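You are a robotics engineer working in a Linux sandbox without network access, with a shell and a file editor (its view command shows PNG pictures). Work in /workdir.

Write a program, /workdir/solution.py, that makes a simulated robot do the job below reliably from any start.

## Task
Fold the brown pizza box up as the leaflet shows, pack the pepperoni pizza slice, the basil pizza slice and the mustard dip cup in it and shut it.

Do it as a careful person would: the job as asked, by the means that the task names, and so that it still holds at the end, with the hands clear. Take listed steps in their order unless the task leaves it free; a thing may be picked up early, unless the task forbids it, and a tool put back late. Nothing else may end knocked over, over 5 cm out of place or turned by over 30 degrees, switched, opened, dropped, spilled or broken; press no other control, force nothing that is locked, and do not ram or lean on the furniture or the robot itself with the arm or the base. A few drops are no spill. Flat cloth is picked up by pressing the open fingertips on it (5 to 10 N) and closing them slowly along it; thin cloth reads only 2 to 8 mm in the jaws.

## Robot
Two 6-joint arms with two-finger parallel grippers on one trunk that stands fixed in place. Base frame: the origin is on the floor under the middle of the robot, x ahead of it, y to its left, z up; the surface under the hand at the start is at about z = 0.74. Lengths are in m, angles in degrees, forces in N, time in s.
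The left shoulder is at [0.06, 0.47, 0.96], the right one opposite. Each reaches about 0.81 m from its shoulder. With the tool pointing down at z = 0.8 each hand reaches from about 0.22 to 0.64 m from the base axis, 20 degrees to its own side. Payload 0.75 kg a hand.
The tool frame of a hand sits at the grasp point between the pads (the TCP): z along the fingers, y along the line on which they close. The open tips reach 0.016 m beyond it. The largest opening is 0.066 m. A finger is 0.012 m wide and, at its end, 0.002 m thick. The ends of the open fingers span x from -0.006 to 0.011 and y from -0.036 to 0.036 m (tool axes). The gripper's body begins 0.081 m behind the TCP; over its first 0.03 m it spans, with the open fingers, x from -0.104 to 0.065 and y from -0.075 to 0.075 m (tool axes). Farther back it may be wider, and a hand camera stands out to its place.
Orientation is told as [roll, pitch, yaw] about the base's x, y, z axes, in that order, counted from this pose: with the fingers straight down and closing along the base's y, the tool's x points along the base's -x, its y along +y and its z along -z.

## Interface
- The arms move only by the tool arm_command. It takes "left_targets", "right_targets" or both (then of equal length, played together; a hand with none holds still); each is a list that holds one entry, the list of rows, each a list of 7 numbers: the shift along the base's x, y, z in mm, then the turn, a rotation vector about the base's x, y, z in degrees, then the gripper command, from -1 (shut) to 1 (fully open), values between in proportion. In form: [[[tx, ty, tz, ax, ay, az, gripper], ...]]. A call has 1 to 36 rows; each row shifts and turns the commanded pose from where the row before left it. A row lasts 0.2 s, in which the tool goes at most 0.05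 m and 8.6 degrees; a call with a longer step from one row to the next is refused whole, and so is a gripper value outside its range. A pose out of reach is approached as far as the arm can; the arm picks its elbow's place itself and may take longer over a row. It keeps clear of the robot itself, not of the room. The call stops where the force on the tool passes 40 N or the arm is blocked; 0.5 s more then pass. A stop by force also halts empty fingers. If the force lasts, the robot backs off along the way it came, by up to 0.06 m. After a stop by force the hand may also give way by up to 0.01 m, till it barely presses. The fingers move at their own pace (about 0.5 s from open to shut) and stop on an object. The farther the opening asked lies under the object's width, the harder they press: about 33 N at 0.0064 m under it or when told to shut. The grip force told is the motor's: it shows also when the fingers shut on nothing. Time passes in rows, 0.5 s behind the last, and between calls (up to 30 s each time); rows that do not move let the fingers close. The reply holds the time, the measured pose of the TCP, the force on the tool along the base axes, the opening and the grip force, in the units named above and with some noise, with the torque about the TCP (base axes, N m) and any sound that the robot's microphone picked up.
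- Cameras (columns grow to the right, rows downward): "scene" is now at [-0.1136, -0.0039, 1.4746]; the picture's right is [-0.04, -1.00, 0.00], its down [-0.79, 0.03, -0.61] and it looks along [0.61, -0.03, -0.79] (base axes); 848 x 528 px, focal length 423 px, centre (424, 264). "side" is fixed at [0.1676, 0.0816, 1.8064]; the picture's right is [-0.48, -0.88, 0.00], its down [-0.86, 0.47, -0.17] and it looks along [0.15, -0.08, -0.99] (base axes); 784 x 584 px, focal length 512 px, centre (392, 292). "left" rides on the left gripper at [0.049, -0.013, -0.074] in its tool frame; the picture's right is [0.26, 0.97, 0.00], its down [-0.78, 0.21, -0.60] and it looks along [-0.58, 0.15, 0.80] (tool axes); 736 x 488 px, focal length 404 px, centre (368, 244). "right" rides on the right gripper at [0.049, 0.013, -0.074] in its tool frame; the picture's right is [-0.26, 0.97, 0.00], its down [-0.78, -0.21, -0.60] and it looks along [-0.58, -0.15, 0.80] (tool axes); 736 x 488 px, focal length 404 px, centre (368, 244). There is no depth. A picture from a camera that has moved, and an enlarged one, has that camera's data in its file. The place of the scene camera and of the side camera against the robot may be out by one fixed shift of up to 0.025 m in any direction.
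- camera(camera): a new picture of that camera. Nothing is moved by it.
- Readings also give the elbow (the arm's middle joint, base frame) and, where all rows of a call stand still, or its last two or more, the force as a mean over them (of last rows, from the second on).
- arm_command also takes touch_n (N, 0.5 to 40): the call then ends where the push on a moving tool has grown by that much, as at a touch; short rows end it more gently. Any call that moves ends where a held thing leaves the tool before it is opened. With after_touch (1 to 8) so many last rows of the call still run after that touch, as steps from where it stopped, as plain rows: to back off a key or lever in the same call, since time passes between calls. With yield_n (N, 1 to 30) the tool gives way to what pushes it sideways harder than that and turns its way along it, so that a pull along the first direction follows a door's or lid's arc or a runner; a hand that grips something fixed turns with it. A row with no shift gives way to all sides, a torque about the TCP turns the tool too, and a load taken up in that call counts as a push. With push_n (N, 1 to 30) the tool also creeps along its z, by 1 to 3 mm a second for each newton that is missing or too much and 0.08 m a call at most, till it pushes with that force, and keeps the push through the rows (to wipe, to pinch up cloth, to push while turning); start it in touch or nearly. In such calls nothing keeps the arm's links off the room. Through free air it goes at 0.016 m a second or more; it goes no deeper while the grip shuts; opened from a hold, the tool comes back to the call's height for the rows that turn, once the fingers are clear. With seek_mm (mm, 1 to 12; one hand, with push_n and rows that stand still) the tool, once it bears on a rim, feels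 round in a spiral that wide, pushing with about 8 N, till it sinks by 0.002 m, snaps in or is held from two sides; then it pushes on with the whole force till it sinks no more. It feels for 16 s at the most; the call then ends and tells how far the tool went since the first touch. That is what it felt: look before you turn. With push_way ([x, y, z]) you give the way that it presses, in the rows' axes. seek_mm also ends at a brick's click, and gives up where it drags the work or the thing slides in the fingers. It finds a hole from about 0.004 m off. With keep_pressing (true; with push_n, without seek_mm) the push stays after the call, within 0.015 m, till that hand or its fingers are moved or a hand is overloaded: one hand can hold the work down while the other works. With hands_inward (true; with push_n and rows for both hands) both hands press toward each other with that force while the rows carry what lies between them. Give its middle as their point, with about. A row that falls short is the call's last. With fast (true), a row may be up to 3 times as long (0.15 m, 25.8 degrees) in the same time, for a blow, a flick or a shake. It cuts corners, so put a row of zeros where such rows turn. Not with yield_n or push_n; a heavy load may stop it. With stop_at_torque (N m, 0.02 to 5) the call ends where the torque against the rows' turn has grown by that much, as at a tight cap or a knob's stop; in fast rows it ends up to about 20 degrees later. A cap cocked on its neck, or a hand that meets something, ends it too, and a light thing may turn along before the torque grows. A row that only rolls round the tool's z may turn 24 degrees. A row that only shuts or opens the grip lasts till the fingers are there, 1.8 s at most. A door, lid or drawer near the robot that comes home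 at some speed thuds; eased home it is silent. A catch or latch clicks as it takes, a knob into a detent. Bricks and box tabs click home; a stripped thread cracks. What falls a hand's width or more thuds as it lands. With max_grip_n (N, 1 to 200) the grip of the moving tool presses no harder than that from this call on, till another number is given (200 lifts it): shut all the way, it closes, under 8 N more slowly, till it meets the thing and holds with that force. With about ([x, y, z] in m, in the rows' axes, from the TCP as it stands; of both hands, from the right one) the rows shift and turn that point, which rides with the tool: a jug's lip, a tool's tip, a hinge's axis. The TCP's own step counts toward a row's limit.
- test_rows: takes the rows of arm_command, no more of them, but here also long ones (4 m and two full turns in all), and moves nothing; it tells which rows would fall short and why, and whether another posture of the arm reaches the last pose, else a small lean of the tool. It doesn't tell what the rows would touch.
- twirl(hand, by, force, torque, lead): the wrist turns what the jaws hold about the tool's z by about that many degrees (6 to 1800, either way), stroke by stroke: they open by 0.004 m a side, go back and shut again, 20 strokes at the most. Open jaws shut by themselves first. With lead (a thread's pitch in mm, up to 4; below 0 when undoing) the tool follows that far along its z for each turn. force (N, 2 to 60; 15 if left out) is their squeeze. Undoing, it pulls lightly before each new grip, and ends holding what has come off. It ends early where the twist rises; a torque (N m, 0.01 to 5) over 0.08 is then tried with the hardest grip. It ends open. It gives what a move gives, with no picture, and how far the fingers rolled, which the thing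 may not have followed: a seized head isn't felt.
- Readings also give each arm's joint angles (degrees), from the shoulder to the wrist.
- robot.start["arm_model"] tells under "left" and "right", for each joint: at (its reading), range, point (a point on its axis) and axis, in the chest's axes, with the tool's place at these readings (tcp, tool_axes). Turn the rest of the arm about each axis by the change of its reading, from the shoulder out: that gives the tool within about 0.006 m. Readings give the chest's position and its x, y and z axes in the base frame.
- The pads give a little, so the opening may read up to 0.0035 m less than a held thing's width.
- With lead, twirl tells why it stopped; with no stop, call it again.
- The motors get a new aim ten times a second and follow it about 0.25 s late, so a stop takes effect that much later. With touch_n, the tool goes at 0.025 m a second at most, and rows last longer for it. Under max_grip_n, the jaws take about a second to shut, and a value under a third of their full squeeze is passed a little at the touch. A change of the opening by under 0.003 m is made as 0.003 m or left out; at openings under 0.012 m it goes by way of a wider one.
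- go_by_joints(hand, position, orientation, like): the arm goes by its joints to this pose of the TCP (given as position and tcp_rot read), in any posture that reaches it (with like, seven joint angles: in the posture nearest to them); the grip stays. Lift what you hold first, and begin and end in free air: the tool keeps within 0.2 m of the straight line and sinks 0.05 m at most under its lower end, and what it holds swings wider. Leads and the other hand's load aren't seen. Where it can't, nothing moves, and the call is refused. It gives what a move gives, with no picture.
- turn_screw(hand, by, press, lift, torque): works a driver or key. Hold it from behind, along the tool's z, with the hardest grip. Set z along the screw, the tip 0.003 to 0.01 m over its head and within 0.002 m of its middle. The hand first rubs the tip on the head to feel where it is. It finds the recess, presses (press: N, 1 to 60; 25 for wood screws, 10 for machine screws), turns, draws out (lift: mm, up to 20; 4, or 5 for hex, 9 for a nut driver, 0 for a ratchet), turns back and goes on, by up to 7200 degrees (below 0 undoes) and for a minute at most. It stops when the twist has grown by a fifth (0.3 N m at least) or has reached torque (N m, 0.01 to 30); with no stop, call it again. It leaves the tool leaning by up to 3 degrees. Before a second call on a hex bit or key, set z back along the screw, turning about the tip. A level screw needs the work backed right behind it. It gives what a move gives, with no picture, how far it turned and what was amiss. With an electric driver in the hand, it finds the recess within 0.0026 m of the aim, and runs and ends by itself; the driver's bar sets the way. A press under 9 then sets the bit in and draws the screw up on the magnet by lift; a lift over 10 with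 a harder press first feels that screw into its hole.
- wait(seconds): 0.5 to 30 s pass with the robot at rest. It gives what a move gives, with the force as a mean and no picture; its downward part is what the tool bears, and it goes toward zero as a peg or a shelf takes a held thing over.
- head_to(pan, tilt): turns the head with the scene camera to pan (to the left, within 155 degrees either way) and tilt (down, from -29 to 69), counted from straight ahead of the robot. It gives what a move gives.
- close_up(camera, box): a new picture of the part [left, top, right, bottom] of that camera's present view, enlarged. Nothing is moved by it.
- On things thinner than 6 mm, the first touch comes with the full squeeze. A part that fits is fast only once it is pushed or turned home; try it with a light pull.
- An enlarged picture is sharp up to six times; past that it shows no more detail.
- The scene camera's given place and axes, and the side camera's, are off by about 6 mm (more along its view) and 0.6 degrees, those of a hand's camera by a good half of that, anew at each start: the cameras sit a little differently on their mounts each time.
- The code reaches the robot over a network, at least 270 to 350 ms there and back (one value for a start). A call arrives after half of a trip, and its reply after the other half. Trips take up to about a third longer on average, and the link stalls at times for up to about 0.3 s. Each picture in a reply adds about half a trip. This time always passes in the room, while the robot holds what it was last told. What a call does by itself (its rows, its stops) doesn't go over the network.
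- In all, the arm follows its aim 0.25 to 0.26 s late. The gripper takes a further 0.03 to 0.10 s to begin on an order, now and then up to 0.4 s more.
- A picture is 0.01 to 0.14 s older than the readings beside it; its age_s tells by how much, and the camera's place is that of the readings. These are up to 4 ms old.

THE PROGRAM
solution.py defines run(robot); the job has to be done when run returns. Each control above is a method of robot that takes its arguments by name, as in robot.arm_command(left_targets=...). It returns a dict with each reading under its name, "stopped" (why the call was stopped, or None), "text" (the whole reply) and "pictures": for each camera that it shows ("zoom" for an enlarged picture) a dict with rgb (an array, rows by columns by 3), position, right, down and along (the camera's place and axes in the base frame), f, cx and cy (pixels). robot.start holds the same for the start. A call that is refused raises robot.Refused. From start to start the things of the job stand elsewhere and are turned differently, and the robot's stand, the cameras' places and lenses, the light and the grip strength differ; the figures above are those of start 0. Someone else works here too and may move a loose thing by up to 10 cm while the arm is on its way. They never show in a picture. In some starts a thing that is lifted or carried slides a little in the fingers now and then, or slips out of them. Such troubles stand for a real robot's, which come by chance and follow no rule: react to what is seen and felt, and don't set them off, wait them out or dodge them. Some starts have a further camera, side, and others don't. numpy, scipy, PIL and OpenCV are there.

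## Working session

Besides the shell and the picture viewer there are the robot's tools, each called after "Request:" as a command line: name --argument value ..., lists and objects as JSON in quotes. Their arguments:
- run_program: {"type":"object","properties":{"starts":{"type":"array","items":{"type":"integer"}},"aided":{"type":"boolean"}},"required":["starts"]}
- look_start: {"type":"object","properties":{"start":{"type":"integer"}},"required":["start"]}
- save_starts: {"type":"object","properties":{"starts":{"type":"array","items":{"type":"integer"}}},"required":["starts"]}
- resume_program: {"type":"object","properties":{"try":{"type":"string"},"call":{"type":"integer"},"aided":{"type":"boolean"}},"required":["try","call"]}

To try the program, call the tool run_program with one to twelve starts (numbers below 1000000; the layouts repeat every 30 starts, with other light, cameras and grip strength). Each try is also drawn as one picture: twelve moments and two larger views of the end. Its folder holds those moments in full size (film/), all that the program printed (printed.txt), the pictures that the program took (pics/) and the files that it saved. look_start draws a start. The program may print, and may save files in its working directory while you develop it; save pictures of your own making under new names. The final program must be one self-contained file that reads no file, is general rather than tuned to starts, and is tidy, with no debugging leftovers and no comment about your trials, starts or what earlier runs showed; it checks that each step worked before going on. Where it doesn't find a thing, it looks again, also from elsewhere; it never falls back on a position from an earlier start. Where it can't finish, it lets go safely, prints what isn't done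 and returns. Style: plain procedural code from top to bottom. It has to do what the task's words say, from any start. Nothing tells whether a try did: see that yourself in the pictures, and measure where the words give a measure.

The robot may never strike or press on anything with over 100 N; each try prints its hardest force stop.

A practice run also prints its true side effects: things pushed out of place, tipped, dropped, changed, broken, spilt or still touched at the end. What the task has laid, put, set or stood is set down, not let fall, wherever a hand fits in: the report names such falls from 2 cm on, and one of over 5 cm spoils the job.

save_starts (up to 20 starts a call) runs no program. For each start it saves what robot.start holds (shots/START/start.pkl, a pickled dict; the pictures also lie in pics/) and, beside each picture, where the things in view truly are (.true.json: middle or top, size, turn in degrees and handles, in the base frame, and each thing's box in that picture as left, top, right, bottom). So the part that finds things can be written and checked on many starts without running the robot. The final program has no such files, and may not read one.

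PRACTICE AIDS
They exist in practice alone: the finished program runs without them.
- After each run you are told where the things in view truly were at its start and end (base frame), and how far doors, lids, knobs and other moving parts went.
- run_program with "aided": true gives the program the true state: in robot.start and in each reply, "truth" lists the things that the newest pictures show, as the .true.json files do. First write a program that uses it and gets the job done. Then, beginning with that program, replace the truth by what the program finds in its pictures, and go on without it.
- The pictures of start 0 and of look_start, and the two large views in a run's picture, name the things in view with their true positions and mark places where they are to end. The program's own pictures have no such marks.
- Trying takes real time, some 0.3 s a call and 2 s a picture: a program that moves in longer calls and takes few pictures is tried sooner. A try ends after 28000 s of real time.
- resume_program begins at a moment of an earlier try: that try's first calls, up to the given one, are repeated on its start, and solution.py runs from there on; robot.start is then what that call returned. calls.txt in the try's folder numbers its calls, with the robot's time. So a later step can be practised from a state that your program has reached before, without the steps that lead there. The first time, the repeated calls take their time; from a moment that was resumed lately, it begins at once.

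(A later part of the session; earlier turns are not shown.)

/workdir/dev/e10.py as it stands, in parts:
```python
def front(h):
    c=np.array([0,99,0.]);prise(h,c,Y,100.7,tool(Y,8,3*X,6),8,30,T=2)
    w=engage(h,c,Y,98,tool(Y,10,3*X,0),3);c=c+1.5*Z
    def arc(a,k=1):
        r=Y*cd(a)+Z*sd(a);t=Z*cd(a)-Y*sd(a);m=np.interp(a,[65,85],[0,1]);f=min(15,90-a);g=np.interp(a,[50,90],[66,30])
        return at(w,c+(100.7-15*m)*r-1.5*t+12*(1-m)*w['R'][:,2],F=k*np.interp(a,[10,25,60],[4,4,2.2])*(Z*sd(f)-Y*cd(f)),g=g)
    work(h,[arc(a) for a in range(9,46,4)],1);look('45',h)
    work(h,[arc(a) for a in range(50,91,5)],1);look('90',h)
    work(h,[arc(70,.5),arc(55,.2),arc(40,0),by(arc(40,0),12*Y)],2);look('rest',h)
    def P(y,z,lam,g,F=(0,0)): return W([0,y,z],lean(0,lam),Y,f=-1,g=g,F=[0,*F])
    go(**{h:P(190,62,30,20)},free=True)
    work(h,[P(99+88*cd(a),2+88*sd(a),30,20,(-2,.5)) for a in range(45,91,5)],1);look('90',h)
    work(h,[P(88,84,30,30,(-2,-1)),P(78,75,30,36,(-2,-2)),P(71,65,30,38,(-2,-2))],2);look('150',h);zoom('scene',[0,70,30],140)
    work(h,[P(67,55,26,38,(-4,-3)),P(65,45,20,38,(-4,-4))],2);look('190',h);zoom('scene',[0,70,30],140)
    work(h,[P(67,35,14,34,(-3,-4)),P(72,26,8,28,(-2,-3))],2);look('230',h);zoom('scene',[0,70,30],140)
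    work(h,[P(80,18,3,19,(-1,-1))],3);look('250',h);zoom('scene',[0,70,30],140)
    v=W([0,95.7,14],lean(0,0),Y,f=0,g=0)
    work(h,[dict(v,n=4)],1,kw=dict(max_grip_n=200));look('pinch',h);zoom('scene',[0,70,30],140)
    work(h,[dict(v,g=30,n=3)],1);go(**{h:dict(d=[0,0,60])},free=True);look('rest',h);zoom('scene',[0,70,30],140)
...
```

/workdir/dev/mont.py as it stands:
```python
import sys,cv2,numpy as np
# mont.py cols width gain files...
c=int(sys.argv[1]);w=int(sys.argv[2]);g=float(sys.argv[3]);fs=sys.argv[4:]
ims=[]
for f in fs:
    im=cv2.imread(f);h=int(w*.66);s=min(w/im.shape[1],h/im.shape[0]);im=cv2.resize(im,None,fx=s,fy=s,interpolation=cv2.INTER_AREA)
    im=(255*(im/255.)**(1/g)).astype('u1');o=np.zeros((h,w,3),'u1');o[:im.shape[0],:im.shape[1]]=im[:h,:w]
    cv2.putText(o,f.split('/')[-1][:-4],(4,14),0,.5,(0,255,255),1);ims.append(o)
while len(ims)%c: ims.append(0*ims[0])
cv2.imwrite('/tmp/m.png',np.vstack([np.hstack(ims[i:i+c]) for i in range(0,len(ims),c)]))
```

Request:
resume_program --try "028_start0" --call 104 --aided true

```text
start 0: the program ran to its end; ended at 245 s after 46 calls; force stops 0; side effects: pizza box inner is still touched; picture: runs/032_start0/film.png
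truly, at the start (base frame, m): brown pizza box middle [0.387, 0.065, 0.741], turned 176.0 degrees; pepperoni pizza slice middle [0.351, 0.388, 0.75], turned -86.0 degrees; brown pizza box inside top [0.386, 0.063, 0.743], turned 176.0 degrees; basil pizza slice middle [0.444, 0.413, 0.75], turned 85.0 degrees; mustard dip cup middle [0.506, -0.392, 0.754], turned 157.0 degrees; brown pizza box right back ear middle [0.259, -0.049, 0.741], turned to 0.0 degrees (shut 90.0, open 0.0); brown pizza box back wall middle [0.377, -0.058, 0.741], turned to -0.0 degrees (shut 90.0, open 0.0); brown pizza box right lid wing middle [0.26, -0.171, 0.741], turned to 0.0 degrees (shut 90.0, open 0.0); brown pizza box right side middle [0.269, 0.074, 0.741], turned to 0.0 degrees (shut 90.0, open 0.0); brown pizza box lid middle [0.368, -0.176, 0.741], turned to 0.0 degrees (shut 90.0, open 0.0); brown pizza box left back ear middle [0.495, -0.067, 0.741], turned to 0.0 degrees (shut 90.0, open 0.0); brown pizza box inner wall middle [0.4, 0.242, 0.741], turned to 0.0 degrees (shut 90.0, open 0.0); brown pizza box wall top middle [0.398, 0.215, 0.741], turned to -0.0 degrees (shut 90.0, open 0.0); brown pizza box front wall middle [0.396, 0.188, 0.741], turned to -0.0 degrees (shut 90.0, open 0.0); brown pizza box left lid wing middle [0.476, -0.188, 0.741], turned to 0.0 degrees (shut 90.0, open 0.0); brown pizza box lid flap middle [0.359, -0.289, 0.741], turned to 0.0 degrees (shut 90.0, open 0.0)
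truly, at the end (base frame, m): brown pizza box middle [0.352, -0.009, 0.741], turned 178.0 degrees; pepperoni pizza slice middle [0.351, 0.388, 0.75], turned -86.0 degrees; brown pizza box inside top [0.352, -0.011, 0.743], turned 178.0 degrees; basil pizza slice middle [0.444, 0.413, 0.75], turned 85.0 degrees; mustard dip cup middle [0.506, -0.392, 0.754], turned 157.0 degrees; brown pizza box inner wall middle [0.355, 0.103, 0.819], turned to 0.6 degrees (shut 90.0, open 0.0); brown pizza box wall top middle [0.355, 0.099, 0.792], turned to 1.1 degrees (shut 90.0, open 0.0); brown pizza box front wall middle [0.355, 0.094, 0.765], turned to 80.0 degrees (shut 90.0, open 0.0); brown pizza box left front ear middle [0.435, 0.083, 0.777], turned to 91.8 degrees (shut 90.0, open 0.0); brown pizza box right front ear middle [0.273, 0.088, 0.777], turned to 92.0 degrees (shut 90.0, open 0.0); brown pizza box right back ear middle [0.266, -0.105, 0.776], turned to 85.5 degrees (shut 90.0, open 0.0); brown pizza box left back ear middle [0.432, -0.109, 0.776], turned to 85.5 degrees (shut 90.0, open 0.0); brown pizza box back wall middle [0.348, -0.133, 0.741], turned to -0.0 degrees (shut 90.0, open 0.0); brown pizza box right side middle [0.246, -0.006, 0.762], turned to 59.7 degrees (shut 90.0, open 0.0); brown pizza box left side middle [0.458, -0.012, 0.762], turned to 59.3 degrees (shut 90.0, open 0.0); brown pizza box lid middle [0.345, -0.25, 0.741], turned to 0.0 degrees (shut 90.0, open 0.0)
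truly, parts that move: brown pizza box right back ear turns from 90 (shut) to 0 (open) degrees: 0 at the start, 0 to 85.6 on the way, 85.5 at the end; brown pizza box back wall turns from 90 (shut) to 0 (open) degrees: -0 at the start, -0 to -0 on the way, -0 at the end; brown pizza box right lid wing turns from 90 (shut) to 0 (open) degrees: 0 at the start, 0 to 0 on the way, 0 at the end; brown pizza box right side turns from 90 (shut) to 0 (open) degrees: 0 at the start, 0 to 77.2 on the way, 59.7 at the end; brown pizza box lid turns from 90 (shut) to 0 (open) degrees: 0 at the start, 0 to 0 on the way, 0 at the end; brown pizza box left back ear turns from 90 (shut) to 0 (open) degrees: 0 at the start, 0 to 85.6 on the way, 85.5 at the end; brown pizza box inner wall turns from 90 (shut) to 0 (open) degrees: 0 at the start, -11.4 to 14.3 on the way, 0.6 at the end; brown pizza box wall top turns from 90 (shut) to 0 (open) degrees: -0 at the start, -16.7 to 34.1 on the way, 1.1 at the end
```

```bash
cd /workdir; ./o
```

```text
held #110 r [  0.5 -29.6   4.3] lag(1 0 -1) F(-2 -4 19) w66 lbe=86 lfe=84 ls=77 rbe=86 rfe=85 rs=77 box(0 0 1) -0 t0
in #114 l [  2.2 201.5   0.4] lag(2 1 0) F(-5 15 7) w66  box(-0 1 1) -0 t0
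prised #116 l [  2.1 182.2  51. ] lag(-0 -6 0) F(-0 7 -0) w66 fw=12 iw=14 wt=26 box(-0 1 1) -0 t0
free #118 l [  1.3 200.3  49.9] lag(-1 -1 -1) F(4 -3 -1) w66 fw=0 iw=-1 wt=7 box(0 0 1) -0 t0
in #121 l [  1.3 199.7   0.2] lag(1 2 -0) F(-5 8 8) w66  box(0 0 1) -0 t0
45 #123 l [  1.  168.1  59.5] lag(2 -1 -0) F(-1 4 -1) w66 fw=20 iw=13 wt=33 box(0 0 1) -0 t0
90 #125 l [ 1.2 96.8 89.5] lag(1 -4 2) F(-3 5 2) w30 fw=72 iw=10 wt=34 box(0 0 1) -0 t0
rest #127 l [ -0.3 185.9  51.9] lag(0 -1 -1) F(3 -3 -2) w66 fw=34 iw=1 wt=16 box(0 0 1) -0 t0
90 #130 l [ 0.7 97.5 92.1] lag(1 -1 2) F(-3 3 2) w20 fw=69 iw=4 wt=22 box(0 0 1) -0 t0
150 #132 l [ 2.7 63.8 76.1] lag(3 -7 11) F(-3 4 13) w38 fw=91 iw=2 lfe=95 ls=76 rfe=95 wt=19 box(1 0 1) -0 t0
190 #135 l [ 2.7 53.1 63.8] lag(3 -12 19) F(-5 5 21) w38 fw=104 iw=0 lfe=145 ls=69 rfe=147 rs=70 wt=13 box(1 0 1) -0 t0
230 #138 l [ 2.5 56.4 52.4] lag(2 -16 26) F(-5 6 28) w27 fw=111 iw=-4 lfe=152 ls=60 rfe=152 rs=60 wt=5 box(1 0 1) -0 t0
250 #141 l [ 2.4 60.9 47.2] lag(2 -20 29) F(-4 2 26) w18 fw=116 iw=-6 lfe=155 ls=53 rfe=156 rs=53 wt=-4 box(1 0 1) -0 t0
pinch #144 l [ 2.5 73.8 43.8] lag(2 -22 30) F(-4 1 26) w4 fw=120 iw=-11 lfe=158 ls=47 rfe=158 rs=47 wt=-17 box(1 0 1) -0 t0
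rest #148 l [ 1.6 98.4 71.7] lag(0 0 0) F(0 -0 -2) w30 fw=81 iw=1 lfe=92 ls=59 rfe=92 rs=60 wt=1 box(1 1 1) -0 t0
=== front 150
```

```bash
cd /workdir; python dev/mont.py 3 520 1.3 $(ls runs/032_start0/pics/*zoom*.png)
```

```text
(no output)
```

View /tmp/m.png

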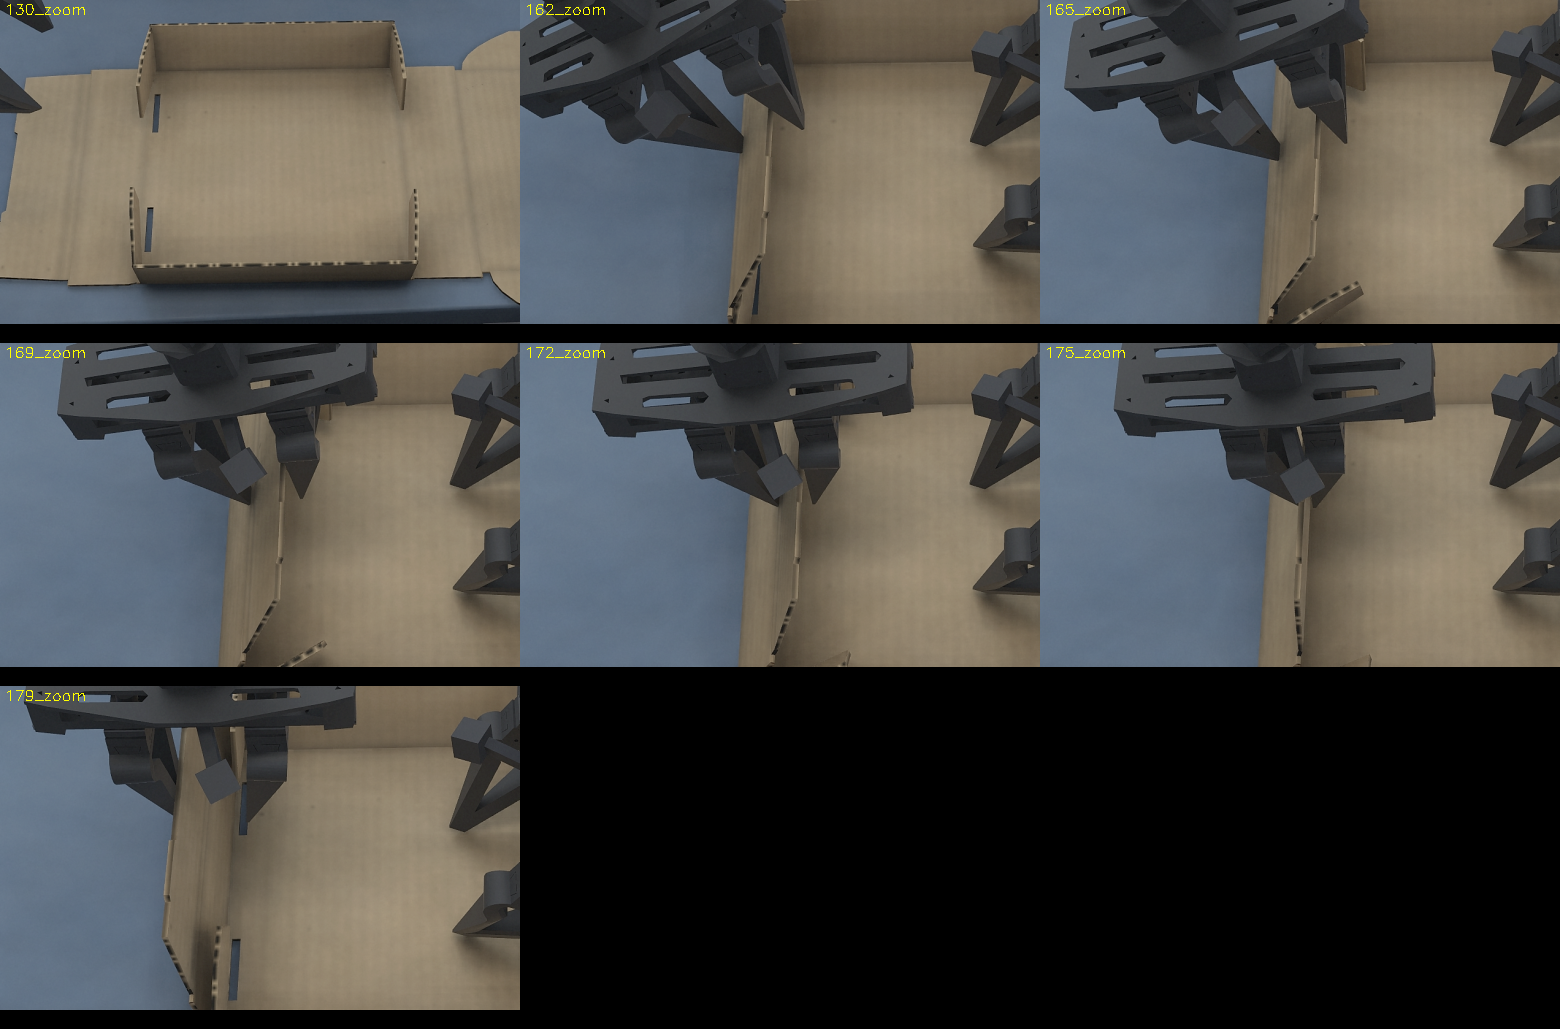

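```bash
cd /workdir; sed -i "s/go(\*\*{h:P(190,62,30,20)},free=True)/go(**{h:[dict(d=[0,10,45]),P(195,105,30,20),P(192,58,30,20)]},free=True)/" dev/e10.py; cat dev/lib2.py dev/c1.py dev/e10.py > solution.py;  python dev/dry.py 0 351 -9
```

```text
left [ 29.    6.2  81.9  -2.7  34.6 -17.6] [ 52.9  42.  117.9  46.6  88.7  45.6]
right [49.1 24.3 77.5 -0.  24.7 61.5] [ 61.8  38.4 100.4  45.1  78.9 122.1]
46 calls 240 rows
```

Request:
resume_program --try "028_start0" --call 104 --aided true

```text
start 0: the program ran to its end; ended at 245 s after 46 calls; force stops 0; side effects: pizza box inner is still touched; picture: runs/033_start0/film.png
truly, at the start (base frame, m): brown pizza box middle [0.387, 0.065, 0.741], turned 176.0 degrees; pepperoni pizza slice middle [0.351, 0.388, 0.75], turned -86.0 degrees; brown pizza box inside top [0.386, 0.063, 0.743], turned 176.0 degrees; basil pizza slice middle [0.444, 0.413, 0.75], turned 85.0 degrees; mustard dip cup middle [0.506, -0.392, 0.754], turned 157.0 degrees; brown pizza box right back ear middle [0.259, -0.049, 0.741], turned to 0.0 degrees (shut 90.0, open 0.0); brown pizza box back wall middle [0.377, -0.058, 0.741], turned to -0.0 degrees (shut 90.0, open 0.0); brown pizza box right lid wing middle [0.26, -0.171, 0.741], turned to 0.0 degrees (shut 90.0, open 0.0); brown pizza box right side middle [0.269, 0.074, 0.741], turned to 0.0 degrees (shut 90.0, open 0.0); brown pizza box lid middle [0.368, -0.176, 0.741], turned to 0.0 degrees (shut 90.0, open 0.0); brown pizza box left back ear middle [0.495, -0.067, 0.741], turned to 0.0 degrees (shut 90.0, open 0.0); brown pizza box inner wall middle [0.4, 0.242, 0.741], turned to 0.0 degrees (shut 90.0, open 0.0); brown pizza box wall top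 middle [0.398, 0.215, 0.741], turned to -0.0 degrees (shut 90.0, open 0.0); brown pizza box front wall middle [0.396, 0.188, 0.741], turned to -0.0 degrees (shut 90.0, open 0.0); brown pizza box left lid wing middle [0.476, -0.188, 0.741], turned to 0.0 degrees (shut 90.0, open 0.0); brown pizza box lid flap middle [0.359, -0.289, 0.741], turned to 0.0 degrees (shut 90.0, open 0.0)
truly, at the end (base frame, m): brown pizza box middle [0.352, -0.008, 0.742], turned 178.0 degrees; pepperoni pizza slice middle [0.351, 0.388, 0.75], turned -86.0 degrees; brown pizza box inside top [0.352, -0.01, 0.743], turned 178.0 degrees; basil pizza slice middle [0.444, 0.413, 0.75], turned 85.0 degrees; mustard dip cup middle [0.506, -0.392, 0.754], turned 157.0 degrees; brown pizza box inner wall middle [0.354, 0.076, 0.81], turned to 1.8 degrees (shut 90.0, open 0.0); brown pizza box wall top middle [0.355, 0.095, 0.791], turned to 54.0 degrees (shut 90.0, open 0.0); brown pizza box front wall middle [0.355, 0.094, 0.765], turned to 81.5 degrees (shut 90.0, open 0.0); brown pizza box left front ear middle [0.436, 0.08, 0.777], turned to 99.0 degrees (shut 90.0, open 0.0); brown pizza box right front ear middle [0.273, 0.085, 0.777], turned to 98.9 degrees (shut 90.0, open 0.0); brown pizza box right back ear middle [0.266, -0.104, 0.776], turned to 85.6 degrees (shut 90.0, open 0.0); brown pizza box left back ear middle [0.432, -0.109, 0.776], turned to 85.6 degrees (shut 90.0, open 0.0); brown pizza box back wall middle [0.348, -0.132, 0.741], turned to -0.0 degrees (shut 90.0, open 0.0); brown pizza box right side middle [0.246, -0.005, 0.762], turned to 59.8 degrees (shut 90.0, open 0.0); brown pizza box left side middle [0.458, -0.012, 0.762], turned to 59.3 degrees (shut 90.0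, open 0.0); brown pizza box lid middle [0.344, -0.249, 0.741], turned to 0.0 degrees (shut 90.0, open 0.0)
truly, parts that move: brown pizza box right back ear turns from 90 (shut) to 0 (open) degrees: 0 at the start, 0 to 85.6 on the way, 85.6 at the end; brown pizza box back wall turns from 90 (shut) to 0 (open) degrees: -0 at the start, -0 to -0 on the way, -0 at the end; brown pizza box right lid wing turns from 90 (shut) to 0 (open) degrees: 0 at the start, 0 to 0 on the way, 0 at the end; brown pizza box right side turns from 90 (shut) to 0 (open) degrees: 0 at the start, 0 to 77.6 on the way, 59.8 at the end; brown pizza box lid turns from 90 (shut) to 0 (open) degrees: 0 at the start, 0 to 0 on the way, 0 at the end; brown pizza box left back ear turns from 90 (shut) to 0 (open) degrees: 0 at the start, 0 to 85.6 on the way, 85.6 at the end; brown pizza box inner wall turns from 90 (shut) to 0 (open) degrees: 0 at the start, -1.3 to 14.2 on the way, 1.8 at the end; brown pizza box wall top turns from 90 (shut) to 0 (open) degrees: -0 at the start, -0 to 97.8 on the way, 54 at the end
```

```bash
cd /workdir; ./o; python dev/mont.py 3 500 1.3 $(ls $(ls -d runs/*/ | tail -1)pics/*zoom*.png | tail -6)
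```

```text
held #110 r [  0.5 -28.8   4.3] lag(0 1 -1) F(-3 -5 19) w66 lbe=86 lfe=84 ls=77 rbe=86 rfe=85 rs=77 box(0 0 1) -0 t0
in #114 l [  0.9 201.6   0.3] lag(1 1 0) F(-5 13 6) w66  box(-0 1 1) -0 t0
prised #116 l [  1.7 183.9  50.8] lag(1 -4 0) F(2 6 -1) w66 fw=15 iw=14 wt=20 box(1 0 1) -0 t0
free #118 l [ -0.9 200.2  49.9] lag(-1 -1 -1) F(3 -4 -2) w66 fw=0 iw=-1 wt=4 box(0 0 1) -0 t0
in #121 l [  2.3 200.3   0.3] lag(2 2 0) F(-4 8 8) w66  box(0 0 1) -0 t0
45 #123 l [  1.9 168.1  59.4] lag(3 -1 -0) F(-1 4 -2) w66 fw=15 iw=14 wt=39 box(0 0 1) -0 t0
90 #125 l [ 1.6 97.2 89.6] lag(2 -3 2) F(-3 4 2) w30 fw=65 iw=11 wt=44 box(0 0 1) -0 t0
rest #127 l [  0.3 184.7  51.9] lag(1 -1 -2) F(3 -3 -2) w64 fw=31 iw=1 wt=22 box(0 0 1) -0 t0
90 #130 l [ 0.4 97.3 92.2] lag(0 -2 2) F(-3 4 1) w20 fw=75 iw=5 lfe=85 ls=76 rfe=86 wt=31 box(0 0 1) -0 t0
150 #132 l [ 0.9 63.2 73.3] lag(1 -7 8) F(-2 1 8) w39 fw=90 iw=10 lfe=102 ls=77 rfe=102 rs=78 wt=50 box(0 0 1) -0 t0
190 #135 l [ 0.9 49.4 65.8] lag(1 -15 21) F(-4 5 21) w38 fw=104 iw=6 lfe=146 ls=69 rfe=150 rs=70 wt=48 box(0 0 1) -0 t0
230 #138 l [ 1.1 52.8 54.8] lag(1 -19 29) F(-6 5 27) w28 fw=110 lfe=153 ls=63 rfe=153 rs=63 wt=54 box(0 0 1) -0 t0
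250 #141 l [ 0.8 56.6 49.3] lag(1 -23 31) F(-4 -0 25) w19 fw=115 iw=5 lfe=156 ls=56 rfe=156 rs=56 box(0 0 1) -0 t0
pinch #144 l [ 1.2 70.  45. ] lag(1 -26 31) F(-3 -3 23) w0 fw=120 iw=1 lfe=158 ls=49 rfe=159 rs=49 wt=55 box(0 0 1) -0 t0
rest #148 l [ 1.2 95.5 74.6] lag(0 0 0) F(0 -0 -2) w30 fw=83 iw=2 lfe=101 ls=59 rfe=101 rs=60 wt=54 box(0 0 1) -0 t0
=== front 150
```

View /tmp/m.png

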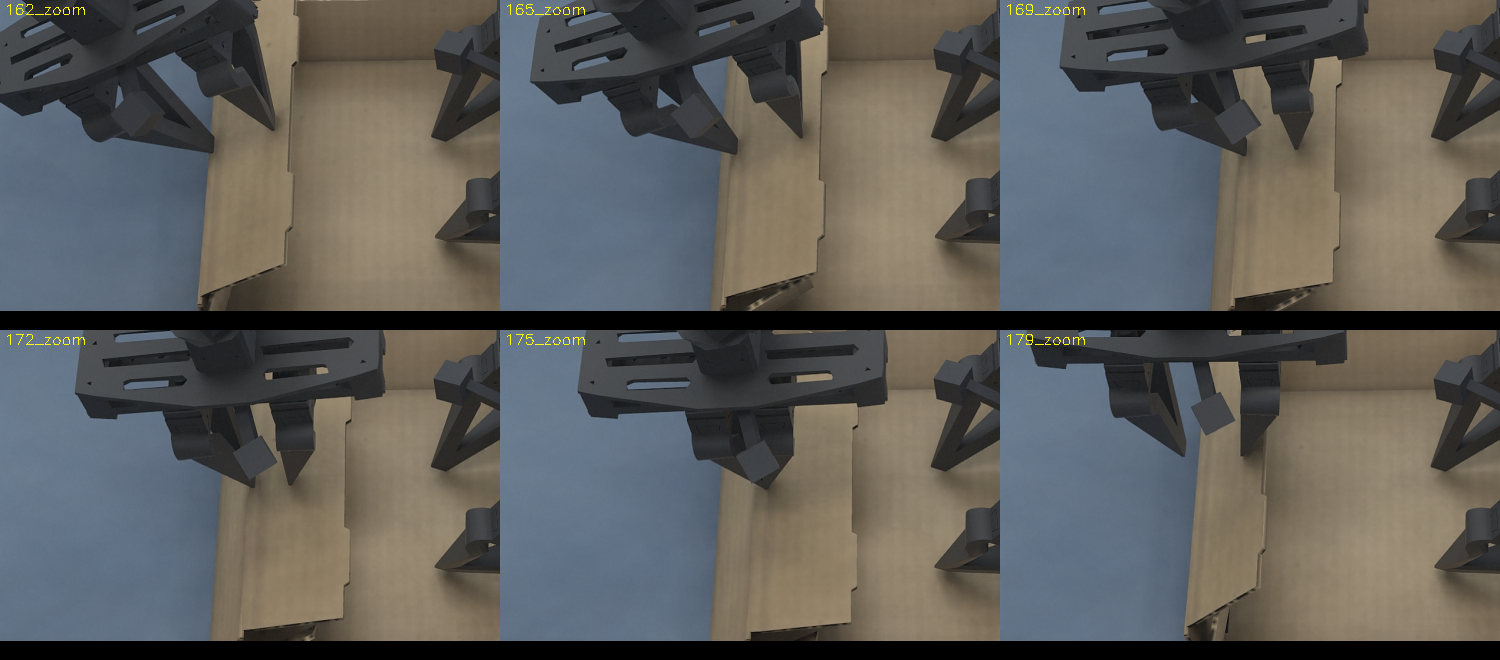

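```bash
cd /workdir; ls; ls dev runs; cat dev/lib2.py
```

```text
dev
o
pics
runs
shots
solution.py
start0
dev:
c1.py
cal0.py
dry.py
e1.py
e10.py
e2.py
e3.py
e4.py
e5.py
e6.py
e7.py
e8.py
e9.py
kfit.py
kin.py
lay.py
lib0.py
lib1.py
lib2.py
mont.py
rd.py

runs:
002_start0
003_start0
004_start0
005_start0
006_start0
007_start0
008_start0
009_start0
009_start1
010_start0
011_start0
012_start0
013_start0
014_start0
015_start0
016_start0
017_start0
018_start0
019_start0
020_start0
021_start0
022_start0
023_start0
024_start0
025_start0
026_start0
027_start0
028_start0
029_start0
030_start0
031_start0
032_start0
033_start0
import numpy as np, pickle, time
from scipy.spatial.transform import Rotation as Rot
np.set_printoptions(suppress=True,precision=1,linewidth=200)
R0=np.diag([-1.,1,-1]);S={};OUT=open('out.txt','w')
def print(*a): OUT.write(' '.join(map(str,a))+'\n');OUT.flush()
LOG=[];J=[0,1,3,4,5,6]
CAL={'right':(np.array([.11,-.38,.21,-.05,-.83,-1.28]),np.array([-1.4,-1.2,-2.5])),'left':(np.array([-.66,-.39,-.04,2.76,.4,1.97]),np.array([1.5,2.9,-2.2]))}
FRIC=np.array([.09,.83,.53,.2,.3,.21])*.9;STIFF=np.array([1.1,4.2,3.8,1.,1.4,.2])*1000
X,Y,Z=np.eye(3)
def unit(v): v=np.array(v,float);return v/np.linalg.norm(v)
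def rot(a,t):
    t=np.radians(t);K=np.array([[0,-a[2],a[1]],[a[2],0,-a[0]],[-a[1],a[0],0]]);return np.eye(3)+np.sin(t)*K+(1-np.cos(t))*K@K
def rvec(R): return Rot.from_matrix(R).as_rotvec(degrees=True)
def rmat(v): return Rot.from_rotvec(v,degrees=True).as_matrix()
def sd(a): return np.sin(np.radians(a))
def cd(a): return np.cos(np.radians(a))
def fk(h,q):
    at,axes,pts,tcp,T=S['model'][h];R=np.eye(3);t=np.zeros(3);P=[];A=[]
    for a,p,d in zip(axes,pts,q-at):
        P.append(R@p+t);A.append(R@a);r=rot(a,d);t=t+R@(p-r@p);R=R@r
    return R@tcp+t,R@T,np.array(P),np.array(A)
def ik(h,p,R,q):
    q=np.array(q,float)
    for i in range(30):
        a,B,P,A=fk(h,q);e=np.r_[p-a,rvec(R@B.T)*3]
        if np.abs(e).max()<.02: break
        M=np.r_[np.cross(A,a-P).T*np.pi/180,A.T*3];d=np.linalg.solve(M.T@M+.02*np.eye(6),M.T@e);q+=d/max(1,np.abs(d).max()/15)
    return q,np.abs(e).max()
def sag(h,q):
    p,R,P,A=fk(h,q);t=lambda k,v:np.cross(v/1000,-Z)@A[k];up,fo,ha=P[2]-P[1],P[4]-P[2],p-P[4]
    return np.array([0,4.12*t(1,up)+.39*t(1,fo)+1.31*t(1,ha),1.54*t(1,fo)+.51*t(1,ha),4.3*t(3,ha),.86*t(4,ha),0])
def reading(h):
    r=S['r'];return np.array(r[h+'_position'])*1000,Rot.from_euler('xyz',r[h+'_tcp_rot'],degrees=True).as_matrix()@R0
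def joints(h): return ik(h,*reading(h),np.array(S['r'][h+'_joint angles'])[J])[0]
def true_pose(h,q=None):
    p,R=fk(h,(joints(h) if q is None else q)+CAL[h][0])[:2];return p+CAL[h][1],R
def note(r,tag=''):
    if 'left_position' in r: S['r']=r
    for t in r.get('truth',[]): S['T'][t['name'].replace('brown pizza box','').strip()]=t
    S['fresh']=[t['name'].replace('brown pizza box','').strip() for t in r.get('truth',[])]
    LOG.append((tag,{k:v for k,v in r.items() if k!='pictures'},{k:{a:b for a,b in p.items() if a!='rgb'} for k,p in r.get('pictures',{}).items()},{h:dict(S[h]) for h in('left','right') if h in S}))
    return r
MODEL0={'left': {'at': [34.02, 6.17, 0.0, 86.05, 0.12, 88.7, 33.8], 'point': [[0.06, 0.47, -0.0481], [0.06, 0.47, 0.0], [0.06, 0.47, 0.0], [0.1358, 0.4188, 0.2919], [0.3014, 0.307, 0.2841], [0.3842, 0.2511, 0.2803], [0.3827, 0.2518, 0.1756]], 'axis': [[0.0, 0.0, -1.0], [0.5596, 0.8288, 0.0], [0.0, 0.0, 0.0], [0.5596, 0.8288, 0.0], [-0.8282, 0.5591, 0.0386], [0.5595, 0.8288, -0.0021], [0.0144, -0.0072, 0.9999]], 'tcp': [0.3814, 0.2525, 0.0806], 'tool_axes': [[-0.9999, 0.0031, 0.0136], [0.0032, 1.0, 0.0071], [-0.0136, 0.0072, -0.9999]]}, 'right': {'at': [61.77, 24.67, 0.0, 77.47, 0.0, 78.86, 61.45], 'point': [[0.06, -0.47, -0.048], [0.06, -0.47, 0.0], [0.06, -0.47, 0.0], [0.1448, -0.312, 0.2478], [0.2373, -0.1397, 0.2057], [0.2836, -0.0536, 0.1847], [0.2827, -0.0552, 0.0799]], 'axis': [[0.0, 0.0, 1.0], [-0.8811, 0.473, 0.0], [0.0, 0.0, 0.0], [-0.8811, 0.473, 0.0], [0.4624, 0.8614, -0.2103], [-0.8811, 0.473, 0.0001], [-0.0083, -0.0153, -0.9998]], 'tcp': [0.282, -0.0566, -0.0151], 'tool_axes': [[-1.0, -0.0047, 0.0076], [-0.0049, 0.9999, -0.0153], [-0.0075, -0.0153, -0.9999]]}}
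def init(robot):
    S['robot']=robot;S['T']={};S['model']={};note(robot.start)
    for h,m in robot.start.get('arm_model',MODEL0).items():
        o=np.array([0,0,960.]);S['model'][h]=(np.array(m['at'])[J],[unit(m['axis'][j]) for j in J],np.array(m['point'])[J]*1000+o,np.array(m['tcp'])*1000+o,Rot.from_matrix(np.array(m['tool_axes']).T).as_matrix())
        S[h]=dict(g=66 if robot.start[h+'_grip_width']>.06 else robot.start[h+'_grip_width']*1000,slack=np.zeros(6),f=0);sync(h)
def command(h):
    s=S[h];p,R,P,A=fk(h,s['q']);load=np.cross(A,p+R@s['off']-P)@s['F']
    return fk(h,s['q']-sag(h,s['q'])+s['slack']+load/STIFF)[:2]
def sync(h):
    s=S[h];s.update(q=joints(h),F=np.zeros(3),off=np.zeros(3));s['cmd']=command(h)
def boxframe():
    b=S['T'][''];v=unit(np.r_[S['T']['back wall']['axis'][:2],0]) if 'back wall' in S['fresh'] else None
    R=rot(Z,b['yaw']+180)
    if v is not None: v=v*np.sign(v@R[:,0]);R=np.c_[v,np.cross(Z,v),Z]
    S['B']=(np.r_[np.array(b['centre'][:2])*1000,740],R)
def W(p,z,y,f=0,g=None,**k):
    z=unit(z);y=unit(np.array(y)-z*(z@y));return dict(p=np.array(p,float),R=np.c_[np.cross(y,z),y,z],f=f,g=g,**k)
def lean(x,y): return unit([-np.tan(np.radians(x)),-np.tan(np.radians(y)),-1])
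def tipoff(f,g): return np.array([2.5,f*(g/2+1),16])
def solve(h,p,R,q):
    q,e=ik(h,p-CAL[h][1],R,q+CAL[h][0]);return q-CAL[h][0],e
def plan(h,ws,step,turn,n):
    s=S[h];o,B=S['B'];rows=[];bad=None
    for w in ws:
        g=s['g'] if w.get('g') is None else w['g'];p0,A=true_pose(h,s['q']);q0=s['q'];F0=s['F'];F=B@np.array(w.get('F',[0,0,0]));g0=s['g']
        if 'p' in w:
            R=B@w['R'];f=w['f'];p=o+B@w['p']
            q1=solve(h,p-R@tipoff(f,g),R,np.r_[q0[:3],0,70,0])[0];a=(q1[5]+180)%360-180;b=a-180*np.sign(a)
            if not w.get('keep') and abs(b-q0[5])+9*max(0,abs(b)-150)<abs(a-q0[5])+9*max(0,abs(a)-150): R=R*[-1,-1,1];f=-f;a=b
            q1[5]=a;s['f']=f
        else: R=A;f=s['f'];p=p0+A@tipoff(f,g0 if w.get('pin') else g)+B@w.get('d',np.zeros(3));q1=q0
        p0=p0+A@tipoff(f,g0 if 'p' in w or w.get('pin') else g);v=rvec(R@A.T);far=np.abs(q1-q0)[3:].max()>40
        k=max(w.get('n',n),int(np.ceil(max(np.linalg.norm(p-p0)/w.get('step',step),max(np.linalg.norm(v),far*np.abs(q1-q0)[3:].max())/turn))))
        for i in range(1,k+1):
            t=i/k;gi=g0+(g-g0)*t;off=tipoff(f,gi if 'p' in w or w.get('pin') else g)
            Ri=true_pose(h,q0+(q1-q0)*t)[1] if far and i<k else rmat(v*t)@A
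            q,e=solve(h,p0+(p-p0)*t-Ri@off,Ri,s['q'])
            if e>1 or q[1]>68 or abs(q[5])>172 or abs(q[3])>170 or abs(q[4])<12 or q[4]>124 or q[2]<6: bad=(h,round(e),q,w.get('p'))
            s['slack']=np.clip(s['slack']+20*(q-s['q']),-FRIC,FRIC);s.update(q=q,g=gi,off=off,F=F0+(F-F0)*t);c=command(h)
            d=np.r_[c[0]-s['cmd'][0],rvec(c[1]@s['cmd'][1].T)];m=int(max(np.linalg.norm(d[:3])/49,np.linalg.norm(d[3:])/8.5))+1
            rows+=[[*map(float,d/m),float(np.clip(gi/33-1,-1,1))]]*m;s['cmd']=c
            if 'trace' in S: S['trace'][h]+=[(q,gi)]*m
    if bad: print('REACH',*bad)
    return rows
def go(step=35,turn=7,kw={},n=1,free=False,**hands):
    if 'trace' in S: S['trace']={h:[(S[h]['q'],S[h]['g'])] for h in('left','right')}
    rows={h:plan(h,[ws] if isinstance(ws,dict) else ws,step,turn,n) for h,ws in hands.items()}
    N=max(map(len,rows.values()))
    for h in rows: rows[h]+=[[0]*6+[rows[h][-1][6]]]*(N-len(rows[h]))
    for i in range(0,N,36):
        r=note(S['robot'].arm_command(**{h+'_targets':[rows[h][i:i+36]] for h in rows},**kw))
        if r['stopped'] or 'out of reach' in r['text']:
            print('STOP',r['stopped']);print(r['text'][-200:]);show('stop',*hands);dump();raise SystemError
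    for l in r['text'].split('\n'):
        if l and not l.startswith(('clock','left_','right_','left joints','right joints','chest','head pan')): print('   TXT',l[:200])
    if free:
        for h in hands:
            if not S[h]['F'].any(): sync(h)
    return r
def tip(h,q=None):
    p,R=true_pose(h,q);o,B=S['B'];return B.T@(p+R@tipoff(S[h]['f'],S['r'][h+'_grip_width']*1000)-o)
def I(v): return '('+' '.join('%.0f'%x for x in v)+')'
def show(tag,*hs):
    r=S['r'];o,B=S['B']
    print(tag,'#%d'%(len(LOG)-1+S.get('n0',0)),*[f"{h[0]} {np.round(tip(h),1)} lag{I(tip(h)-tip(h,S[h]['q']))} F{I(B.T@r[h+'_ft_force'])} w{r[h+'_grip_width']*1000:.0f}" for h in hs],ang())
def ang():
    b=S['T'][''];o,B=S['B'];A={''.join(w[0] for w in n.split())+('' if n in S['fresh'] else '?'):round(t['now']) for n,t in sorted(S['T'].items()) if 'now' in t}
    old=S.get('A',{});S['A']={k.strip('?'):a for k,a in A.items()}
    return ' '.join(f'{k}={a}' for k,a in A.items() if a!=old.get(k.strip('?'),0))+f" box{I(B.T@(np.array(b['centre'])*1000-o))} {(b['yaw']-np.degrees(np.arctan2(B[1,0],B[0,0])))%360-180:.0f} t{b['tilt']}"
def cam(c,tag=''): return note(S['robot'].camera(camera=c),tag)
def zoom(c,P,half):
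    o,B=S['B'];P=(o+B@P)/1000;half/=1000
    pc=[l[2][c] for l in LOG if c in l[2]][-1];d=np.array(P)-pc['position'];z=d@pc['along']
    u=pc['f']*(d@pc['right'])/z+pc['cx'];v=pc['f']*(d@pc['down'])/z+pc['cy'];a=pc['f']*half/z
    H,W=2*pc['cy'],2*pc['cx'];b=a*H/W
    return note(S['robot'].close_up(camera=c,box=[int(max(0,u-a)),int(max(0,v-b)),int(min(W,u+a)),int(min(H,v+b))]))
def dump(): pickle.dump(LOG,open('log.pkl','wb'))
def turned(w,c,axis,a,d=(0,0,0),**k):
    r=rot(unit(axis),a);return dict(w,p=c+r@(w['p']-np.array(c))+d,R=r@w['R'],**k)
def at(w,p,**k): return dict(w,p=np.array(p,float),**k)
def by(w,d,**k): return dict(w,p=w['p']+d,**k)
def look(tag,*hs): cam('side');show(tag,*hs)
def reframe(): cam('side');boxframe()
```

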